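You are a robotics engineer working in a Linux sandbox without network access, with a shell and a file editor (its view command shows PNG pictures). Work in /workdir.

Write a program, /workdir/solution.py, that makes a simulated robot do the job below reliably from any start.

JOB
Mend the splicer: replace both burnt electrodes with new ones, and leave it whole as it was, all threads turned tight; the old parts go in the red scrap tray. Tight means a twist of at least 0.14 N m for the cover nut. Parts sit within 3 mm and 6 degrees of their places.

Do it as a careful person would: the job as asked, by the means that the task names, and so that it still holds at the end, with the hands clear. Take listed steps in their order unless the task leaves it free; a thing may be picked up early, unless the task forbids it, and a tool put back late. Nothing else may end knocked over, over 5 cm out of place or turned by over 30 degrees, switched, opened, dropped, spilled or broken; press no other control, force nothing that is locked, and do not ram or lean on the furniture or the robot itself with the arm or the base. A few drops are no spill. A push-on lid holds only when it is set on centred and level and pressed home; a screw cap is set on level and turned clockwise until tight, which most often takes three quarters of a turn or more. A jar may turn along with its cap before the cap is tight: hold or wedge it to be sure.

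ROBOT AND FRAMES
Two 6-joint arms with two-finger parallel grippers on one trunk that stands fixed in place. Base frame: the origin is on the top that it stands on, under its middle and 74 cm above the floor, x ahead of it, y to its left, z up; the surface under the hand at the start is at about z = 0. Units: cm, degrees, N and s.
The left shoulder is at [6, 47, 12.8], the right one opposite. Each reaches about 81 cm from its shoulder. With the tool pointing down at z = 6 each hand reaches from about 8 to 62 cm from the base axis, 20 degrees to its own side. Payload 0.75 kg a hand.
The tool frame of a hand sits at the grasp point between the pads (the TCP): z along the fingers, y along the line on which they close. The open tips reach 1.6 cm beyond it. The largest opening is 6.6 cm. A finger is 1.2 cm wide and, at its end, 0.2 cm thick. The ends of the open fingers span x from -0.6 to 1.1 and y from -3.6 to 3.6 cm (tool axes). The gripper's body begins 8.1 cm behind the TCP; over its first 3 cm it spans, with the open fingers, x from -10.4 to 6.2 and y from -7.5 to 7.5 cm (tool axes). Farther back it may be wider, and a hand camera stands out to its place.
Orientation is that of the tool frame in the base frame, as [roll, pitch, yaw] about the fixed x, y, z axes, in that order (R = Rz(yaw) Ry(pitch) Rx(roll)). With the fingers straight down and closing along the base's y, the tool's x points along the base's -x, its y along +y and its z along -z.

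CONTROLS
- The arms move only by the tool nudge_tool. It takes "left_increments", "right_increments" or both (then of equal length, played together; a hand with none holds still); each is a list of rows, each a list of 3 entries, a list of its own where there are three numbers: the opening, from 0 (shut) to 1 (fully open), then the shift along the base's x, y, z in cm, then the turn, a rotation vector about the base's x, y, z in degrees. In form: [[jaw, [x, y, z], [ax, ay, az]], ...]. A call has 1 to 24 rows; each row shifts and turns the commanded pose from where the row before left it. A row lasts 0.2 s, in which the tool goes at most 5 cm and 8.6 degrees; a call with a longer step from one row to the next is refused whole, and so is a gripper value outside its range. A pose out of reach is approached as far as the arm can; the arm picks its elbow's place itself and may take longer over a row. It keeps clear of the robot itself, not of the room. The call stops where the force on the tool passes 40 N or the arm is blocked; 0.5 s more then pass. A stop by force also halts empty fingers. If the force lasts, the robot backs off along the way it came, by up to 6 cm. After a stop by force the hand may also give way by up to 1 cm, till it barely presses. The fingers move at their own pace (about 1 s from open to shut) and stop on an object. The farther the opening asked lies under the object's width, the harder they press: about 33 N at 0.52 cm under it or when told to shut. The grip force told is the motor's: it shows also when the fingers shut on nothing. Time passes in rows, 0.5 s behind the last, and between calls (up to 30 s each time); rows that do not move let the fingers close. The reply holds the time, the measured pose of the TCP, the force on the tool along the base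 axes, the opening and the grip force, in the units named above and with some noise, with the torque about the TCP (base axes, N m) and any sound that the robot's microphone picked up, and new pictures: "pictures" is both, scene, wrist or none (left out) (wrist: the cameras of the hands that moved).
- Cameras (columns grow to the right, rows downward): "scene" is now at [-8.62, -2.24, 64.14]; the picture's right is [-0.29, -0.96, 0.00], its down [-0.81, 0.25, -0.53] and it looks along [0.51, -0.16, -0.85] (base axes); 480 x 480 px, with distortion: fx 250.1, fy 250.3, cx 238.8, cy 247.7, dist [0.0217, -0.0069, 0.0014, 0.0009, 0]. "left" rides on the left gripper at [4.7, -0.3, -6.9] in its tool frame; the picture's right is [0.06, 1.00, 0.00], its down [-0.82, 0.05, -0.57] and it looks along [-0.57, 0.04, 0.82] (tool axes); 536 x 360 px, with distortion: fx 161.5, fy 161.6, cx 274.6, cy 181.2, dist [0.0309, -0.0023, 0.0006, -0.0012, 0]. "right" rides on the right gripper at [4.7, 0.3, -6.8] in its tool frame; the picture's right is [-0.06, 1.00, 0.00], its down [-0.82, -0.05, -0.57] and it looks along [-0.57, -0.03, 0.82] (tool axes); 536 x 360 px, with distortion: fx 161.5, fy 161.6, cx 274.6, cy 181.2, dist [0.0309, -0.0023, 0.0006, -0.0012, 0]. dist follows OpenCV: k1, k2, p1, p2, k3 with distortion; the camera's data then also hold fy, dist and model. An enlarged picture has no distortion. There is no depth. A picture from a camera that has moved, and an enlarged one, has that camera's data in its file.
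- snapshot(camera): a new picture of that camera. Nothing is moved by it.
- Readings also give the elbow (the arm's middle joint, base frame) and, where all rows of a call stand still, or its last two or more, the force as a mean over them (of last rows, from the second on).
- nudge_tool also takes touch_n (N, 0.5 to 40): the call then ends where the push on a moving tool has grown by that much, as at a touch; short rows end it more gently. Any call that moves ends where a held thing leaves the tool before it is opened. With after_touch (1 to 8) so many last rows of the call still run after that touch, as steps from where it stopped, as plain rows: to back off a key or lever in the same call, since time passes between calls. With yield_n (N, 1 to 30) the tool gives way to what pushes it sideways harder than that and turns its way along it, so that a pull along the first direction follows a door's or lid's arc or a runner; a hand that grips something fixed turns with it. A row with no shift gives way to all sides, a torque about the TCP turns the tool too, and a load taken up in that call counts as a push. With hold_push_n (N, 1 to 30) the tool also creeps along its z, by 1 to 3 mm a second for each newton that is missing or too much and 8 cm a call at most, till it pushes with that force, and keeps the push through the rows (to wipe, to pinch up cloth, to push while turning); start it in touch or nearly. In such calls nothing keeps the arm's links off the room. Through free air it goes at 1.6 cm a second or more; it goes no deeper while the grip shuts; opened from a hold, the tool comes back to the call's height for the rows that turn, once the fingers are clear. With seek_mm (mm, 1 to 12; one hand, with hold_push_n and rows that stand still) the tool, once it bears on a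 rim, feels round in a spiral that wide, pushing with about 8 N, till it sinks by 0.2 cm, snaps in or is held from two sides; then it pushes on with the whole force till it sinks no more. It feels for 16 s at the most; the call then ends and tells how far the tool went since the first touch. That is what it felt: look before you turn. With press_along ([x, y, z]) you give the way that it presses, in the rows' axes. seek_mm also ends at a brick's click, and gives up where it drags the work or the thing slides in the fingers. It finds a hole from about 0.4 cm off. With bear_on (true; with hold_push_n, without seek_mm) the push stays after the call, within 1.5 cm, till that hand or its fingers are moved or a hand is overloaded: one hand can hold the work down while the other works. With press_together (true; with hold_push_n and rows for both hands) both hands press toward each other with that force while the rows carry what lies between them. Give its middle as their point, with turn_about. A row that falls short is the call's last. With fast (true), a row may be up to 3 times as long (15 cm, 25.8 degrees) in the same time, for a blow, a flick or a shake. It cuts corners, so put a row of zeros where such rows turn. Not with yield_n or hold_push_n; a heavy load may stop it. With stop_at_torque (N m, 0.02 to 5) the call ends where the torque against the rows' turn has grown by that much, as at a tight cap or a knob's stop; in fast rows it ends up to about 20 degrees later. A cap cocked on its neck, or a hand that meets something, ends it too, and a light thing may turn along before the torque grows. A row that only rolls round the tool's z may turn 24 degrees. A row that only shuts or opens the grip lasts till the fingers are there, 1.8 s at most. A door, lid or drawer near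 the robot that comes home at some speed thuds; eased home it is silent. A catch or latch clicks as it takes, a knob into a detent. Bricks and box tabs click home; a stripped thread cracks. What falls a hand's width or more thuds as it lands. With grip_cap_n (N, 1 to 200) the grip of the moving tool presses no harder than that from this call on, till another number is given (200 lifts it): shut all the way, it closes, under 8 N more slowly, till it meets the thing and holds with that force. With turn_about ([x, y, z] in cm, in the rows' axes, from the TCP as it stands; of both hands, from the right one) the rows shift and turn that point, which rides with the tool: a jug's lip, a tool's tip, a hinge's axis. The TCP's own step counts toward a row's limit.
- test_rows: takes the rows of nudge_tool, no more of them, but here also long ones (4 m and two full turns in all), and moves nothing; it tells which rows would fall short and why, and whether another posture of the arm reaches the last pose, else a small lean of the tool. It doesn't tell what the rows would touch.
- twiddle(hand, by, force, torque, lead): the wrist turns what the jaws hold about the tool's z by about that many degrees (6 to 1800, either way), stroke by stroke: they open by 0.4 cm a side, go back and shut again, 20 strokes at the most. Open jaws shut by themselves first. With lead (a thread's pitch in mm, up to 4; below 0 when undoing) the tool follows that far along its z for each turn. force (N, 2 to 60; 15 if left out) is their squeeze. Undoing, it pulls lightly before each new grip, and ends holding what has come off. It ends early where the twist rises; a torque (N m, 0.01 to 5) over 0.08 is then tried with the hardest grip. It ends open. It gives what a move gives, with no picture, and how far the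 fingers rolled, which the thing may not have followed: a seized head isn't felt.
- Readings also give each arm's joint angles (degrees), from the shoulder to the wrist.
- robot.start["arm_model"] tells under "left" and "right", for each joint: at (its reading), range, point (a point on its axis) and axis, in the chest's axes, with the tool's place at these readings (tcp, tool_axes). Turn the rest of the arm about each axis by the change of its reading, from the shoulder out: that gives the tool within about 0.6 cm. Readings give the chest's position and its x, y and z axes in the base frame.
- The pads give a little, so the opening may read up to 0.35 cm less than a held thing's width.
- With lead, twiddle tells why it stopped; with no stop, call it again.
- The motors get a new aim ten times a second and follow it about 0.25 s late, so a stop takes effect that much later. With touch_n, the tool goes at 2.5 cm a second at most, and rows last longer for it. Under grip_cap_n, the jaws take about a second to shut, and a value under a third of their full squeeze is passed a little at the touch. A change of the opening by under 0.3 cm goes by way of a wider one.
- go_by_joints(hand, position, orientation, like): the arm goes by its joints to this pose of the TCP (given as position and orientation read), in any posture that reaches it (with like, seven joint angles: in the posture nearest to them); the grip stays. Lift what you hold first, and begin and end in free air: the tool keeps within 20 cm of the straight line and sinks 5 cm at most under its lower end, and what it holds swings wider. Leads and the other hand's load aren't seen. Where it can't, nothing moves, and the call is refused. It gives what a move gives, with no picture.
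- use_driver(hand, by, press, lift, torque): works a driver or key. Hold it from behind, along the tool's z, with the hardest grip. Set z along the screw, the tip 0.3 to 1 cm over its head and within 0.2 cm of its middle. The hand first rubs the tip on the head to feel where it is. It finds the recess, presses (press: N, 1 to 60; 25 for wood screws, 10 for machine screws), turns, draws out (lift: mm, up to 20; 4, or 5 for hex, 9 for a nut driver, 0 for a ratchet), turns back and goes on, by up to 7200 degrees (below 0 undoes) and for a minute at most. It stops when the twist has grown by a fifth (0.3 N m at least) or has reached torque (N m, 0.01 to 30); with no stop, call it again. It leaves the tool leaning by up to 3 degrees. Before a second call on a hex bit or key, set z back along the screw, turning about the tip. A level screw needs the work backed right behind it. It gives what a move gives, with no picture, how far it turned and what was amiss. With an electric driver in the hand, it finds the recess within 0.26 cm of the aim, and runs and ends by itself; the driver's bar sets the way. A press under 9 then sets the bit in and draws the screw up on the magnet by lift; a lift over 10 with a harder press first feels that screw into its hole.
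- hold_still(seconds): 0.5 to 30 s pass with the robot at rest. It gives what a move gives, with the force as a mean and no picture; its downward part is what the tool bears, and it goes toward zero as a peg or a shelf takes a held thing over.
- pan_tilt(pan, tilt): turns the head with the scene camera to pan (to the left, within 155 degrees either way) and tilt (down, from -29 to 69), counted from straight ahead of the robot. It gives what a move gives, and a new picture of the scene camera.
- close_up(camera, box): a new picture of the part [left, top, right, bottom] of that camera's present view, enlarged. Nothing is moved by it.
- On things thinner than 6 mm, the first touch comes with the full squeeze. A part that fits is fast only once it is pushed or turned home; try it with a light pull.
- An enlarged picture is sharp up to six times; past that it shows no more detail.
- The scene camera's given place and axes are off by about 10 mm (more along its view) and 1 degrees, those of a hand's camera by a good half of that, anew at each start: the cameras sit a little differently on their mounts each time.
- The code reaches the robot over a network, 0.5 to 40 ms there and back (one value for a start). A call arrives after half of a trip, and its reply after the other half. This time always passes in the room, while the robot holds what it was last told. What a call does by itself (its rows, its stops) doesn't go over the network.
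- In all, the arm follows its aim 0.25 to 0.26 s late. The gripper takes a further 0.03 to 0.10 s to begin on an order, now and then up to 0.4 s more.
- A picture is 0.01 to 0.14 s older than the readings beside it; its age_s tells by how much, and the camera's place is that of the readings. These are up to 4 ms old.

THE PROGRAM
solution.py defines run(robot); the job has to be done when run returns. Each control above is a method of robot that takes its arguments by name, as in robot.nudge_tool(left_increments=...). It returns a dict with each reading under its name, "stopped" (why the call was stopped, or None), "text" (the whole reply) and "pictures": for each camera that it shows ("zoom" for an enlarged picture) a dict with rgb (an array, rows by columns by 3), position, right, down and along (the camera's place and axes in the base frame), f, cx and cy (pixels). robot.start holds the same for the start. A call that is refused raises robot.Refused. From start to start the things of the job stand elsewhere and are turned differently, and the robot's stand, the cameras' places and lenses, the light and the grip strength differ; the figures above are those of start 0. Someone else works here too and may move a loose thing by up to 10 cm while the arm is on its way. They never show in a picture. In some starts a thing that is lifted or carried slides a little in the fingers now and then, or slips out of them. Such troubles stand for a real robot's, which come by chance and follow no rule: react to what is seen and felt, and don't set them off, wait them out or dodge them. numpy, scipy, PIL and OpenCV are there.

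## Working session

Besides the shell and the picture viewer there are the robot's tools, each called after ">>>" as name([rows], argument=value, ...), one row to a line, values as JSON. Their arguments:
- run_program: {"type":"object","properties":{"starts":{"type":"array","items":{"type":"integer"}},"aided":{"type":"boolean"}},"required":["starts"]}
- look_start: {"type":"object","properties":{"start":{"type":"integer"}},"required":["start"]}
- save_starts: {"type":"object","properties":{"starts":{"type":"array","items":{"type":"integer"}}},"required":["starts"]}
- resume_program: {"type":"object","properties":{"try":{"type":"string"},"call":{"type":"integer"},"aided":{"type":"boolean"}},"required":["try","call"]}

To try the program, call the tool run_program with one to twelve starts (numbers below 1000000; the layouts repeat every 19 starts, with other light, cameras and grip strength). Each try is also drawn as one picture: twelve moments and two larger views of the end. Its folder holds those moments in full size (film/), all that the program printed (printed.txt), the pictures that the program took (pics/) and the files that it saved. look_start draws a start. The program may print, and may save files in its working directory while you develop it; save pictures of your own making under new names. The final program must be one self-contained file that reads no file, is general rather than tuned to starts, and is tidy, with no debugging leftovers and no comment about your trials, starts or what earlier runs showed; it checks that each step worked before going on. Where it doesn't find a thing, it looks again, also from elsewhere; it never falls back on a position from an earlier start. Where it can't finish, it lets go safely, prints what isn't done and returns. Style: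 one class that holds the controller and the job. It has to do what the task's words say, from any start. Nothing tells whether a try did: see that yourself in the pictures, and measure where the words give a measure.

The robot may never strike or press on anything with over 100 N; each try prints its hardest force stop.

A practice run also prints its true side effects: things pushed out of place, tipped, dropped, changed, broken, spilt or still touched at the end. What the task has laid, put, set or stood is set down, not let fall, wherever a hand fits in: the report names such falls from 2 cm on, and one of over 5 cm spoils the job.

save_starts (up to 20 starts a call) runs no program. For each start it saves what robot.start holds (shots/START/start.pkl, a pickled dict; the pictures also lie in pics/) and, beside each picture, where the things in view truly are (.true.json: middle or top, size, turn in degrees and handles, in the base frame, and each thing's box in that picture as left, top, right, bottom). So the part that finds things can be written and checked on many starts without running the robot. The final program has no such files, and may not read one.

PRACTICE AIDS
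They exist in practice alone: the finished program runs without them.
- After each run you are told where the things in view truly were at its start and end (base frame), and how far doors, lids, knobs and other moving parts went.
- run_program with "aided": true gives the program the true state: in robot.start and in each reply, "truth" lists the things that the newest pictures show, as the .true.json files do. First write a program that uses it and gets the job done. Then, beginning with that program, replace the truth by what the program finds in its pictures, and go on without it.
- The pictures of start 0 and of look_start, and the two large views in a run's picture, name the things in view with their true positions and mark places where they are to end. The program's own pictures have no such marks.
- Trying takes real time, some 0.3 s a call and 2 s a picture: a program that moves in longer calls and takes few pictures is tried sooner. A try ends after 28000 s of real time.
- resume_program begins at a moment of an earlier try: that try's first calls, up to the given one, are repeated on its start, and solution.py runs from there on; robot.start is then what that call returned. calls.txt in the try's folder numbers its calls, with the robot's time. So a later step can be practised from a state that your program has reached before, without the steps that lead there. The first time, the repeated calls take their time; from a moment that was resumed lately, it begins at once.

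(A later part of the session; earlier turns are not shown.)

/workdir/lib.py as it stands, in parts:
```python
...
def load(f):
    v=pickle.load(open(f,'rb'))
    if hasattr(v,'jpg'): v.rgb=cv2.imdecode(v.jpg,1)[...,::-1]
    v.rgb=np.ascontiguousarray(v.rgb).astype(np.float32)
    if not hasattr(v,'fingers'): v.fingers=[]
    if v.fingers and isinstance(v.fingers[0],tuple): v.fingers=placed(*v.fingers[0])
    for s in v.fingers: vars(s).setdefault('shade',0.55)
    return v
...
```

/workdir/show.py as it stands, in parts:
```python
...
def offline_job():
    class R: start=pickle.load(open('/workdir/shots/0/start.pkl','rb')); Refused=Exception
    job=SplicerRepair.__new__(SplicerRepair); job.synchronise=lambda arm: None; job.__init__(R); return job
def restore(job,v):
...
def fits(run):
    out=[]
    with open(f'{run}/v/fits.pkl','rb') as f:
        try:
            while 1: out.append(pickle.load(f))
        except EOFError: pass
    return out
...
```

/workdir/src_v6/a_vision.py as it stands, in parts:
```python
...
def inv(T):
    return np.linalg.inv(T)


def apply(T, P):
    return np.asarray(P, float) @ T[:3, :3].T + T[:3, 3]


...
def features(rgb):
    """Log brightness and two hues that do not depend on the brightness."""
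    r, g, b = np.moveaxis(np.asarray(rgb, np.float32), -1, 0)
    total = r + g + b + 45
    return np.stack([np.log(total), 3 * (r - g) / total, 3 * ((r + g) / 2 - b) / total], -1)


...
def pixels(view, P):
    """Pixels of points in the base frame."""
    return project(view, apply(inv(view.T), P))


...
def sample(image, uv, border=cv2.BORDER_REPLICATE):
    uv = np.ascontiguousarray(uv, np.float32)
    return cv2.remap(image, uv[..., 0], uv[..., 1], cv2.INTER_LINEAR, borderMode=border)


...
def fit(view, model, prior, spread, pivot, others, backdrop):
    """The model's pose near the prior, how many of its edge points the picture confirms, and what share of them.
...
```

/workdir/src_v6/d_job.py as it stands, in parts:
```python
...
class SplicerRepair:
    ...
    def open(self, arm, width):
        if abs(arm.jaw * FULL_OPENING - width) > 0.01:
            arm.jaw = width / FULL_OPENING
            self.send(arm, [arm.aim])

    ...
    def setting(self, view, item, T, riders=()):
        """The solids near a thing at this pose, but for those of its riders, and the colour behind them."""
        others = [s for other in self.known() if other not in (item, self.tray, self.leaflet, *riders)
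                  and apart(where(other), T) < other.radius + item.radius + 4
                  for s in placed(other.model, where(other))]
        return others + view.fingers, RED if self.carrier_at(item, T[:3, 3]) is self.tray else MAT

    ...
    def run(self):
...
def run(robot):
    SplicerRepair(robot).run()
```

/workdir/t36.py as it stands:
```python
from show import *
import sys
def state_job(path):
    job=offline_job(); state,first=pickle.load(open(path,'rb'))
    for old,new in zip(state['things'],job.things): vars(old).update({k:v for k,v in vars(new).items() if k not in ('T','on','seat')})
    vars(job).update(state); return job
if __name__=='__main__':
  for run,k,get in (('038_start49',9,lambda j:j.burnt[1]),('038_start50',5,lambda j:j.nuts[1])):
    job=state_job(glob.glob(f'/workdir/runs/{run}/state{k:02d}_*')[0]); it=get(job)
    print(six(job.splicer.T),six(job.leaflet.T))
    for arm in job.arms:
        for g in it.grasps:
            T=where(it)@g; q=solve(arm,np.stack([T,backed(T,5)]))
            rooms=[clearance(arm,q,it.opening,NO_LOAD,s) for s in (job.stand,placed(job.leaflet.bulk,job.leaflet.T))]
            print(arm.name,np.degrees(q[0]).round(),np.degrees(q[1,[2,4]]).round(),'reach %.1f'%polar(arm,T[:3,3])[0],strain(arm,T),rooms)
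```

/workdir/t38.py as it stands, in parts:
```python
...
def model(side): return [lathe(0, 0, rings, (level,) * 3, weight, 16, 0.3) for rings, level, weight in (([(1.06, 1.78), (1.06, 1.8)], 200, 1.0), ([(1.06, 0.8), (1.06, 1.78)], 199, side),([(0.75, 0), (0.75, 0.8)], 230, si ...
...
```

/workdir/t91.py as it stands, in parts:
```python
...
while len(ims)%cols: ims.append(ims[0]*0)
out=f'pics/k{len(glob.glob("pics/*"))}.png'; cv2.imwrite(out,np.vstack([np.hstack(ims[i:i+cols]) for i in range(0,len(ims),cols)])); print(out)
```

View /workdir/pics/k46.png

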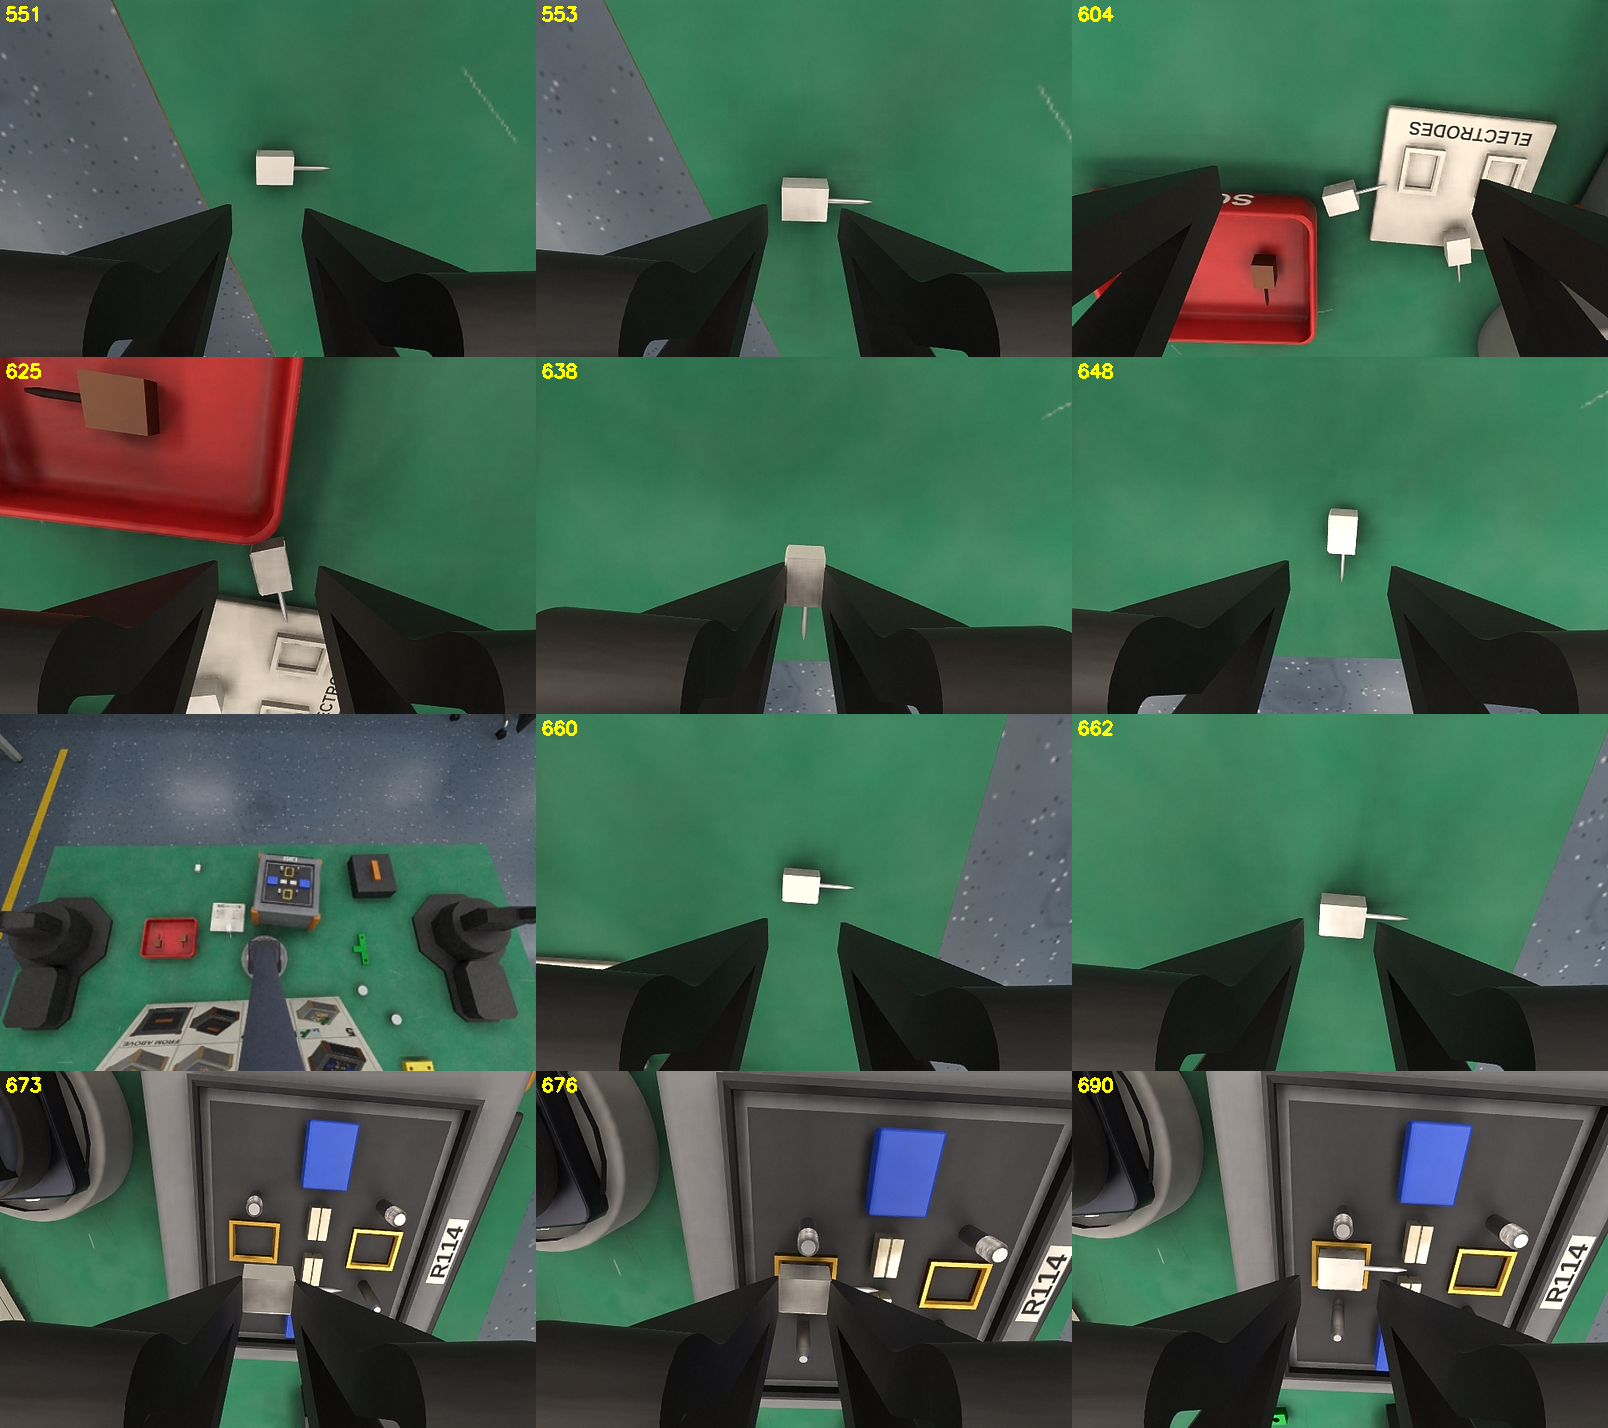

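```bash
cd /workdir && cat > t92.py <<'E'
from show import *
from multiprocessing import Pool
def one(run):
    job=offline_job(); out=[]
    try: F=fits(run)
    except Exception: return out
    for n,name,prior,spread,loose,T,q in F:
        if 'new el' not in name or q<.8 or spread[3] not in (1.5,4.0,2.0): continue
        v=load(f'{run}/v/{n:03d}.pkl')
        if not v.arm or not v.truth: continue
        names=restore(job,v); it=names[name]
        if it.on is job.splicer or T[2,3]>3 or abs(T[2,2])<.98: continue
        c=apply(T,(0,-.8,.6)); tr=[t for t in v.truth if t['name']=='new electrode' and 'centre' in t]
        if not tr: continue
        t=min(tr,key=lambda t:np.linalg.norm(t['centre']-c))
        if np.linalg.norm(t['centre']-c)>2.5: continue
        others,back=job.setting(v,it,T)
        r=fit(v,it.model[:1],T,(.2,.2,1.5,2),it.cue.patch,others,back)
        if r.quality<.8: continue
        T=r.T; eye=apply(inv(T),v.T[:3,3])-[0,-1.2,.6]; d=np.array([eye[2],0,-eye[0]]); d/=np.linalg.norm(d)
        if abs(eye[1])>.5*np.linalg.norm(eye): continue
        s=np.linspace(-.3,.3,61); ys=np.linspace(-1.05,-1.9,10)
        P=np.array([0,0,.6])+ys[:,None,None]*np.array([0,1,0])+s[None,:,None]*d
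        f=features(sample(v.rgb,pixels(v,apply(T,P))))
        bg=(f[:,:8].mean(1,keepdims=True)+f[:,-8:].mean(1,keepdims=True))/2
        w=np.clip((f-bg)[...,1],0,None); w=np.clip(w-.3*w.max(1,keepdims=True),0,None)
        off=(w*s).sum(1)/(w.sum(1)+1e-9); k=np.polyfit(ys+.8,off,1); res=np.std(off-np.polyval(k,ys+.8))
        if res<.01: out.append((run[-11:],n,t['tilt'],k[1],k[0],d[0],d[2],np.linalg.norm(eye)))
    return out
if __name__=='__main__':
    rows=sum(Pool(8).map(one,sorted(glob.glob('runs/048_*')+glob.glob('runs/04[0-5]_*'))),[])
    pickle.dump(rows,open('t92.pkl','wb'))
    for tilt in sorted({round(r[2]/10)*10 for r in rows}):
        R=[r for r in rows if round(r[2]/10)*10==tilt]; A=np.array([r[3:] for r in R])
        print('tilt',tilt,len(R))
        if tilt==0:
            for sg in (-1,1):
                m=np.sign(A[:,3])==sg; print(' dz sign',sg,m.sum(),A[m].mean(0).round(3).tolist(),A[m].std(0).round(3).tolist())
        else:
            for r in R[:40]: print('  ',r[0],r[1],np.round(r[3:],3).tolist())
E
nproc; time timeout 500 python3 t92.py
```

```text
2
tilt 0 291
 dz sign -1 152 [-0.025, 0.001, 0.945, -0.285, 13.086] [0.015, 0.009, 0.053, 0.153, 1.571]
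 dz sign 1 139 [0.024, -0.001, 0.924, 0.306, 13.225] [0.035, 0.007, 0.091, 0.21, 1.789]
tilt 90 11
   048_start70 168 [0.063, 0.008, 0.889, 0.458, 14.778]
   048_start70 169 [0.053, 0.003, 0.83, 0.557, 11.381]
   048_start70 171 [0.073, 0.013, 0.852, 0.524, 14.68]
   048_start70 174 [0.086, 0.01, 0.963, 0.271, 14.552]
   048_start70 175 [0.089, 0.006, 0.922, 0.386, 11.36]
   048_start72 519 [-0.076, -0.006, 1.0, 0.012, 14.496]
   048_start72 522 [-0.063, -0.012, 0.954, 0.298, 15.178]
   048_start72 523 [-0.053, -0.015, 0.92, 0.392, 11.99]
   048_start77 150 [-0.073, -0.014, 0.964, 0.267, 13.276]
   048_start77 151 [-0.057, -0.012, 0.938, 0.346, 10.084]
   048_start77 182 [-0.073, -0.013, 0.971, 0.241, 13.236]
tilt 180 24
   043_start50 987 [0.024, 0.021, 1.0, -0.026, 14.603]
   043_start50 988 [-0.004, 0.007, 0.999, -0.042, 11.635]
   043_start50 990 [-0.009, -0.008, 0.996, 0.093, 14.349]
   043_start50 991 [0.001, -0.012, 1.0, -0.024, 13.463]
   043_start50 992 [-0.006, -0.013, 1.0, -0.015, 10.413]
   043_start50 994 [-0.012, -0.004, 1.0, -0.003, 13.58]
   043_start50 995 [-0.028, 0.003, 1.0, -0.013, 14.413]
   043_start50 996 [-0.027, -0.008, 1.0, -0.02, 11.226]
   043_start50 998 [-0.051, -0.021, 1.0, -0.001, 14.486]
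   043_start50 999 [-0.039, -0.014, 1.0, 0.007, 14.467]
   043_start50 1000 [-0.026, -0.013, 1.0, -0.024, 11.175]
   043_start50 1002 [-0.038, -0.009, 1.0, -0.007, 14.257]
   043_start50 1003 [-0.038, -0.014, 1.0, 0.008, 14.453]
   043_start50 1004 [-0.015, 0.006, 1.0, -0.015, 11.241]
   043_start50 1006 [-0.03, -0.007, 1.0, 0.005, 14.168]
   043_start50 1007 [-0.03, -0.012, 1.0, 0.012, 14.412]
   043_start50 1008 [-0.019, -0.003, 1.0, -0.011, 11.359]
   043_start50 1010 [-0.035, -0.009, 0.999, -0.033, 14.248]
   043_start50 1011 [-0.021, 0.003, 1.0, 0.012, 14.155]
   043_start50 1012 [-0.034, -0.016, 1.0, -0.013, 11.298]
   043_start50 1014 [-0.046, -0.02, 1.0, -0.003, 14.166]
   043_start50 1015 [-0.039, -0.01, 1.0, 0.002, 14.495]
   043_start50 1016 [-0.032, -0.016, 1.0, -0.006, 11.207]
   043_start50 1018 [-0.044, -0.021, 1.0, -0.027, 14.169]
real	0m15.426s
user	0m26.367s
sys	0m2.468s
```

```bash
cd /workdir && sed -n '44,98p;218,320p' src/a_vision.py; cat ed.py build.sh
```

```text
def levelled(T, z=None):
    return at(T[0, 3], T[1, 3], T[2, 3] if z is None else z, heading(T))


def angle(A, B):
    """The angle in degrees between two directions."""
    return float(np.degrees(np.arccos(np.clip(np.dot(A, B), -1, 1))))


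def inv(T):
    return np.linalg.inv(T)


def apply(T, P):
    return np.asarray(P, float) @ T[:3, :3].T + T[:3, 3]


def gap(A, B):
    """The shift and the turn that lead from pose A to pose B, along the base axes."""
    return np.r_[B[:3, 3] - A[:3, 3], Rot.from_matrix(B[:3, :3] @ A[:3, :3].T).as_rotvec()]


def apart(A, B):
    return float(np.hypot(*(A[:2, 3] - B[:2, 3])))


def shifted(A, B):
    """Whether two poses differ by more than a camera's error."""
    return apart(A, B) > 2.5 or np.degrees(np.linalg.norm(gap(A, B)[3:])) > 14


def sketch(T):
    """A key that poses share if they are much alike."""
    return tuple((T[:3] * [5, 5, 5, 0.5]).round().flat)


def spaced(points, least):
    """The points, without those that lie nearer than this to an earlier one."""
    kept = []
    for point in points:
        if all(np.linalg.norm((point - other)[:3]) > least for other in kept):
            kept.append(point)
    return kept


def blend(A, B, part):
    d = np.multiply.outer(part, gap(A, B))
    return pose(A[:3, 3] + d[..., :3], turn(d[..., 3:]) @ A[:3, :3])


def moved(T, pivot, delta):
    """T shifted by delta[:3] and turned by delta[3:] about the pivot, all in its own axes."""
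    R = turn(delta[3:])
    return T @ pose(delta[:3] + pivot - R @ pivot, R)

def outline(view, model, T, others, backdrop, spacing=5.0):
    """Points on the model's visible edges, with the change of colour expected across each; None if too few."""
    eye = inv(T)[:3, 3]
    ends, owner = [], []
    for k, s in enumerate(model):
        front = s.planes[:, :3] @ eye + s.planes[:, 3] > 0
        a, b = s.edges[:, 2], s.edges[:, 3]
        sharp = (s.planes[a, :3] * s.planes[b, :3]).sum(1) < 0.6
        shown = s.edges[((front[a] != front[b]) | (front[a] & sharp)) & (s.weight > 0), :2]
        ends.append(s.points[shown])
        owner += [k] * len(shown)
    ends = np.vstack(ends)
    seen = apply(T, ends)
    tangent = np.diff(project(view, seen), axis=1)[:, 0]
    length = np.linalg.norm(tangent, axis=1)
    count = np.where(seen[..., 2].min(1) > 0.5, np.clip(np.round(length / spacing), length > 2, 120), 0).astype(int)
    edge = np.repeat(np.arange(len(ends)), count)
    along = (np.arange(len(edge)) - (np.cumsum(count) - count)[edge] + 0.5) / count[edge]
    P = ends[edge, 0] + along[:, None] * (ends[edge, 1] - ends[edge, 0])
    uv = project(view, apply(T, P))
    inside = ((uv > 4) & (uv < view.size - 5)).all(1)
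    P, uv, edge = P[inside], uv[inside], edge[inside]
    normal, owner = tangent[edge, ::-1] * [1, -1] / length[edge, None], np.array(owner, int)[edge]
    probes = uv + np.array([-2.2, -0.6, 0.6, 2.2])[:, None, None] * normal
    depth, index, colours, shaded = (x.reshape(4, len(P), *x.shape[1:]) for x in cast(
        [(model, T)] + others, rays(view, probes).reshape(-1, 3), backdrop))
    change = shaded[2] - shaded[1]
    trust = np.where(np.linalg.norm(change[:, 1:], axis=1) > 0.4, 0.3, 1.0)
    change[:, 0] *= trust
    strength = np.linalg.norm(change, axis=1)
    plain = np.maximum(np.abs(shaded[0] - shaded[1]).max(1), np.abs(shaded[3] - shaded[2]).max(1)) < 0.25
    keep = (depth[1:3] > apply(T, P)[:, 2] - 0.25).all(0) & (index[1:3] == owner).any(0) & plain & (strength > 0.2)
    if keep.sum() < 12:
        return None
    weight = np.array([s.weight for s in model])[owner] * np.where((colours[1] == colours[2]).all(1), 0.35, 1.0)
    direction = change / np.maximum(strength, 1e-6)[:, None]
    direction[:, 0] *= trust
    return NS(P=P[keep], normal=normal[keep], direction=direction[keep], strength=strength[keep], weight=weight[keep])


def agreement(edges, change):
    """How well measured changes of colour (one row for each edge point) match the expected ones."""
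    got = (change * edges.direction[:, None]).sum(-1) / np.minimum(edges.strength, 1.0)[:, None]
    return np.clip(2.2 * got, -0.3, 1.0)


def find_steps(view, edges, uv, reach):
    """Along each edge normal: the places of colour steps and how well each matches."""
    offsets = np.arange(-reach - 3, reach + 3.01, 0.5)
    line = uv[:, None] + offsets[None, :, None] * edges.normal[:, None]
    side = edges.normal[:, None, ::-1] * [1, -1]
    profile = sum(sample(view.rgb, line + k * side) for k in (-1.5, -0.5, 0.5, 1.5)) / 4
    slope = np.linalg.norm(profile[:, 4:] + profile[:, 3:-1] - profile[:, 1:-3] - profile[:, :-4], axis=2)
    left, mid, right = slope[:, 3:-5], slope[:, 4:-4], slope[:, 5:-3]
    feat = features(profile)
    match = agreement(edges, feat[:, 11:-1] - feat[:, 1:-11])
    match = np.where((mid >= left) & (mid > right) & (match > 0.2), match, 0)
    shift = 0.25 * (left - right) / np.minimum(left - 2 * mid + right, -1e-6)
    return offsets[6:-6] + np.clip(shift, -0.25, 0.25), match


def refine(view, edges, T, prior, pivot, sigma, reach):
    """Robust least squares of the edge points onto the colour steps, under a prior on the pose."""
    uv = project(view, apply(T, edges.P))
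    places, match = find_steps(view, edges, uv, reach)
    rows = np.arange(len(uv))
    for width in np.geomspace(max(reach / 2, 1.0), 0.8, 6):
        Q = apply(T, edges.P)
        now = ((project(view, Q) - uv) * edges.normal).sum(1)
        best = (match / (1 + ((places - now[:, None]) / width) ** 2)).argmax(1)
        error = places[rows, best] - now
        w = edges.weight * match[rows, best] / (1 + (error / width) ** 2) ** 2 / (2 * width ** 2)
        pull = np.c_[edges.normal, -(edges.normal * Q[:, :2]).sum(1) / Q[:, 2]] * (view.f / Q[:, 2:]) @ T[:3, :3]
        J = np.c_[pull, np.cross(edges.P - pivot, pull)]
        D = inv(prior) @ T
        off = np.r_[apply(D, pivot) - pivot, Rot.from_matrix(D[:3, :3]).as_rotvec()]
        step = np.linalg.solve((J.T * w) @ J + np.diag(sigma ** -2), (J.T * w) @ error - off / sigma ** 2)
        T = moved(T, pivot, step)
    good = (match[rows, best] > 0) & (np.abs(error) < 1.3)
    support = edges.weight @ good
    return NS(T=T, support=support, quality=support / edges.weight.sum(), doubt=((off / sigma) ** 2).sum())


def search(view, edges, T, pivot, sigma):
    """A few poses around T at which the edge points meet the expected colours best."""
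    rng = np.random.default_rng(0)
    pick = rng.permutation(len(edges.P))[:220]
    few = NS(**{key: value[pick] for key, value in vars(edges).items()})
    per_cm = view.f / apply(T, few.P)[:, 2].mean()
    centres, scale = np.zeros((1, 6)), 1.0
    for _ in range(3):
        blur = float(np.clip(0.25 * scale * per_cm * sigma[:3].max(), 1.2, 5.0))
        feat = features(cv2.GaussianBlur(view.rgb, (0, 0), 0.6 * blur))
        deltas = centres[rng.integers(len(centres), size=1200)] + 1.3 * scale * sigma * rng.normal(size=(1200, 6))
        deltas[:len(centres)] = centres
        P = ((few.P - pivot) @ turn(deltas[:, 3:]).swapaxes(1, 2)).swapaxes(0, 1) + pivot + deltas[:, :3]
        uv = project(view, apply(T, P))
        step = (1 + blur) * few.normal[:, None]
        score = few.weight @ agreement(few, sample(feat, uv + step) - sample(feat, uv - step)) / few.weight.sum()
        score -= 0.004 * ((deltas / sigma) ** 2).sum(1)
        centres, scale = deltas[np.argsort(-score)[:12]], 0.4 * scale
    return [moved(T, pivot, delta) for delta in centres[[0, 4, 9]]]

def sub(p,a,b,n=1):
    s=open(p).read(); assert s.count(a)>=1,(p,a); assert n==0 or s.count(a)==n,(p,a,s.count(a)); open(p,'w').write(s.replace(a,b))
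V,B,C,D,Z=['/workdir/src/'+x for x in ('a_vision.py','b_things.py','c_arm.py','d_job.py','z_dev.py')]
#!/bin/bash
# build.sh final | build.sh dev [LAST] [RESUME]
cd /workdir; cat src/[a-d]_*.py > solution.py
if [ "$1" = dev ]; then cat src/z_dev.py >> solution.py; printf "LAST = %s\nRESUME = '%s'\n" "${2:-None}" "$3" >> solution.py; fi
python3 -m py_compile solution.py && wc -l solution.py
```

```bash
cd /workdir && cat t60.py | head -40; python3 - <<'E'
import glob,re,collections
for d in sorted(glob.glob('runs/049_start*')):
    L=[l.split() for l in open(d+'/calls.txt')]
    # bursts of close_ups mark surveys
    s=''.join('c' if l[3]=='close_up' else '.' for l in L)
    print(d,[(m.start()+1,len(m.group()),L[m.start()][1]) for m in re.finditer('c{7,}',s)])
E
```

```text
from t36 import *
def prep(path):
    job=state_job(path); job.misses=[]; job.finds=[]; job.spoilt=[]; job.barred=set()
    job.robot=NS(test_rows=lambda **k:{'text':''}); job.make_way=lambda arm=None:None
    for a in job.arms: a.q=solve(a,a.home); a.T=a.home; a.aim=a.q; a.width=3
    n=[0]; ca=job.can_approach
    def c(*a): n[0]+=1; return ca(*a)
    job.can_approach=c; job.n=n
    return job
def desc(w): return '%s %.1f grasp %s w%.1f to %s %s'%(w.arm.name,w.cost,six(w.grasp.T@pose(TIPS,DOWN)).round(1),w.grasp.width,w.carrier and w.carrier.name,six(w.place).round())
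def chain(job,it,carrier):
    for k in range(4):
        t=time.time(); job.n[0]=0
        try: w=job.plan(it,carrier)
        except Setback as e: print('   FAIL',e,job.n,'%.0fs'%(time.time()-t)); return
        print('  ',it.name,desc(w),job.n,'%.0fs'%(time.time()-t),flush=True)
        it.on,it.T=w.carrier,w.place
        if w.carrier is carrier: return
if __name__=='__main__':
    job=prep(glob.glob('runs/043_start50/state08_*')[0])
    for it in job.burnt: chain(job,it,job.tray)
    for it in job.new: chain(job,it,job.splicer)
runs/049_start100 [(38, 17, '60.8'), (469, 25, '616.0'), (772, 21, '967.0'), (1328, 9, '1725.6')]
runs/049_start101 [(10, 16, '10.9'), (48, 11, '83.3')]
runs/049_start102 [(18, 10, '22.0'), (42, 11, '65.9')]
runs/049_start103 [(38, 11, '58.4'), (462, 25, '608.6'), (544, 25, '712.7')]
runs/049_start104 [(10, 16, '11.5'), (50, 17, '94.0')]
runs/049_start93 [(38, 11, '59.8')]
runs/049_start94 [(40, 16, '67.3'), (650, 25, '850.4')]
runs/049_start95 [(12, 15, '19.7'), (49, 11, '88.2'), (133, 15, '189.8')]
runs/049_start96 [(10, 15, '9.6'), (47, 15, '74.9'), (431, 25, '586.3')]
runs/049_start97 [(36, 24, '53.7'), (436, 28, '593.7'), (595, 23, '778.6'), (681, 23, '869.3'), (794, 26, '950.8')]
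runs/049_start98 [(37, 13, '59.7'), (524, 23, '729.3')]
runs/049_start99 [(12, 17, '19.1'), (52, 11, '93.1'), (588, 26, '806.8')]
```

```bash
cd /workdir && cat > t93.py <<'E'
import sys,glob,re,cv2,numpy as np
rows=[]
for spec in sys.argv[1:]:
    st,call=spec.split(':'); call=int(call); d='runs/'+st
    L=[l.split() for l in open(d+'/calls.txt')]
    cs=[int(l[0]) for l in L if l[3]=='close_up']; fs=sorted(glob.glob(d+'/pics/*_zoom.png'),key=lambda f:int(f.split('/')[-1].split('_')[0]))
    k=cs.index(call); e=k
    while e+1<len(cs) and cs[e+1]==cs[e]+1: e+=1
    ims=[]
    for j in (k-3,k-2,k-1,e+1,e+2):
        im=cv2.imread(fs[j]); im=cv2.resize(im,(330,int(330*im.shape[0]/im.shape[1])),interpolation=cv2.INTER_AREA); im=np.ascontiguousarray(im[(im.shape[0]-219)//2:][:219])
        cv2.putText(im,f'{st[9:]}:{cs[j]}',(5,20),0,.6,(0,255,255),2); ims.append(im)
    rows.append(np.hstack(ims)); print(spec,' '.join(l[3][0]+l[0] if l[3]=='close_up' else l[3][0] for l in L[cs[k-3]-1:call]))
out=f'pics/k{len(glob.glob("pics/*"))}.png'; cv2.imwrite(out,np.vstack(rows)); print(out)
E
python3 t93.py 049_start100:469 049_start100:772 049_start100:1328 049_start103:462 049_start103:544 049_start94:650 049_start95:133; python3 t93.py 049_start96:431 049_start97:436 049_start97:595 049_start97:681 049_start97:794 049_start98:524 049_start99:588
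```

```text
049_start100:469 c446 t t n t n n c453 n c455 n n n n n n n n n n t n n c469
049_start100:772 c748 t t n t n c754 n c756 n n n n n n n t n g n n t n n c772
049_start100:1328 c1307 n t n n c1312 n c1314 n n n n n n n n g n n t n c1328
049_start103:462 c433 t t n t n n c440 n c442 n n n n n n n n n n n t n g n n t n n c462
049_start103:544 c515 n n n n n n n n t n c526 n n n n n n n n n n n n c539 n t n n c544
049_start94:650 c639 c640 t t n t n c646 n t n c650
049_start95:133 c102 t t n t n n c109 n c111 n n n n n n n n n n n n t n n g n n t n n c133
pics/k47.png
049_start96:431 c406 t t n t n n c413 n c415 n n n n n n n n n n n n t n n c431
049_start97:436 c414 t t n t n n c421 n c423 n n n n n n n n n t n n c436
049_start97:595 c551 t t t t t t t t t t t t t t t t t t t n t n n c575 n c577 n n n n n n n n n n n n n n t n n c595
049_start97:681 c625 t n n n t t t t t t t t t t t t t t t t t t t t t t t t t n t n n c659 n c661 n n n n n n n n n n n n n n n n t n n c681
049_start97:794 c710 c711 t n n n t t t t t t t t t t t t t t t t t t t t t t t t t t t t t t t t t t t t t t t t t t t t t t t t t t t t t t t t t t t t t t t t t t t t t n t n n c789 n t n n c794
049_start98:524 c496 t t n t n c502 n c504 n n n n n n n n n n t n n g n n t n n c524
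049_start99:588 c570 n c572 n n n n n n n n n n n c584 t n n c588
pics/k48.png
```

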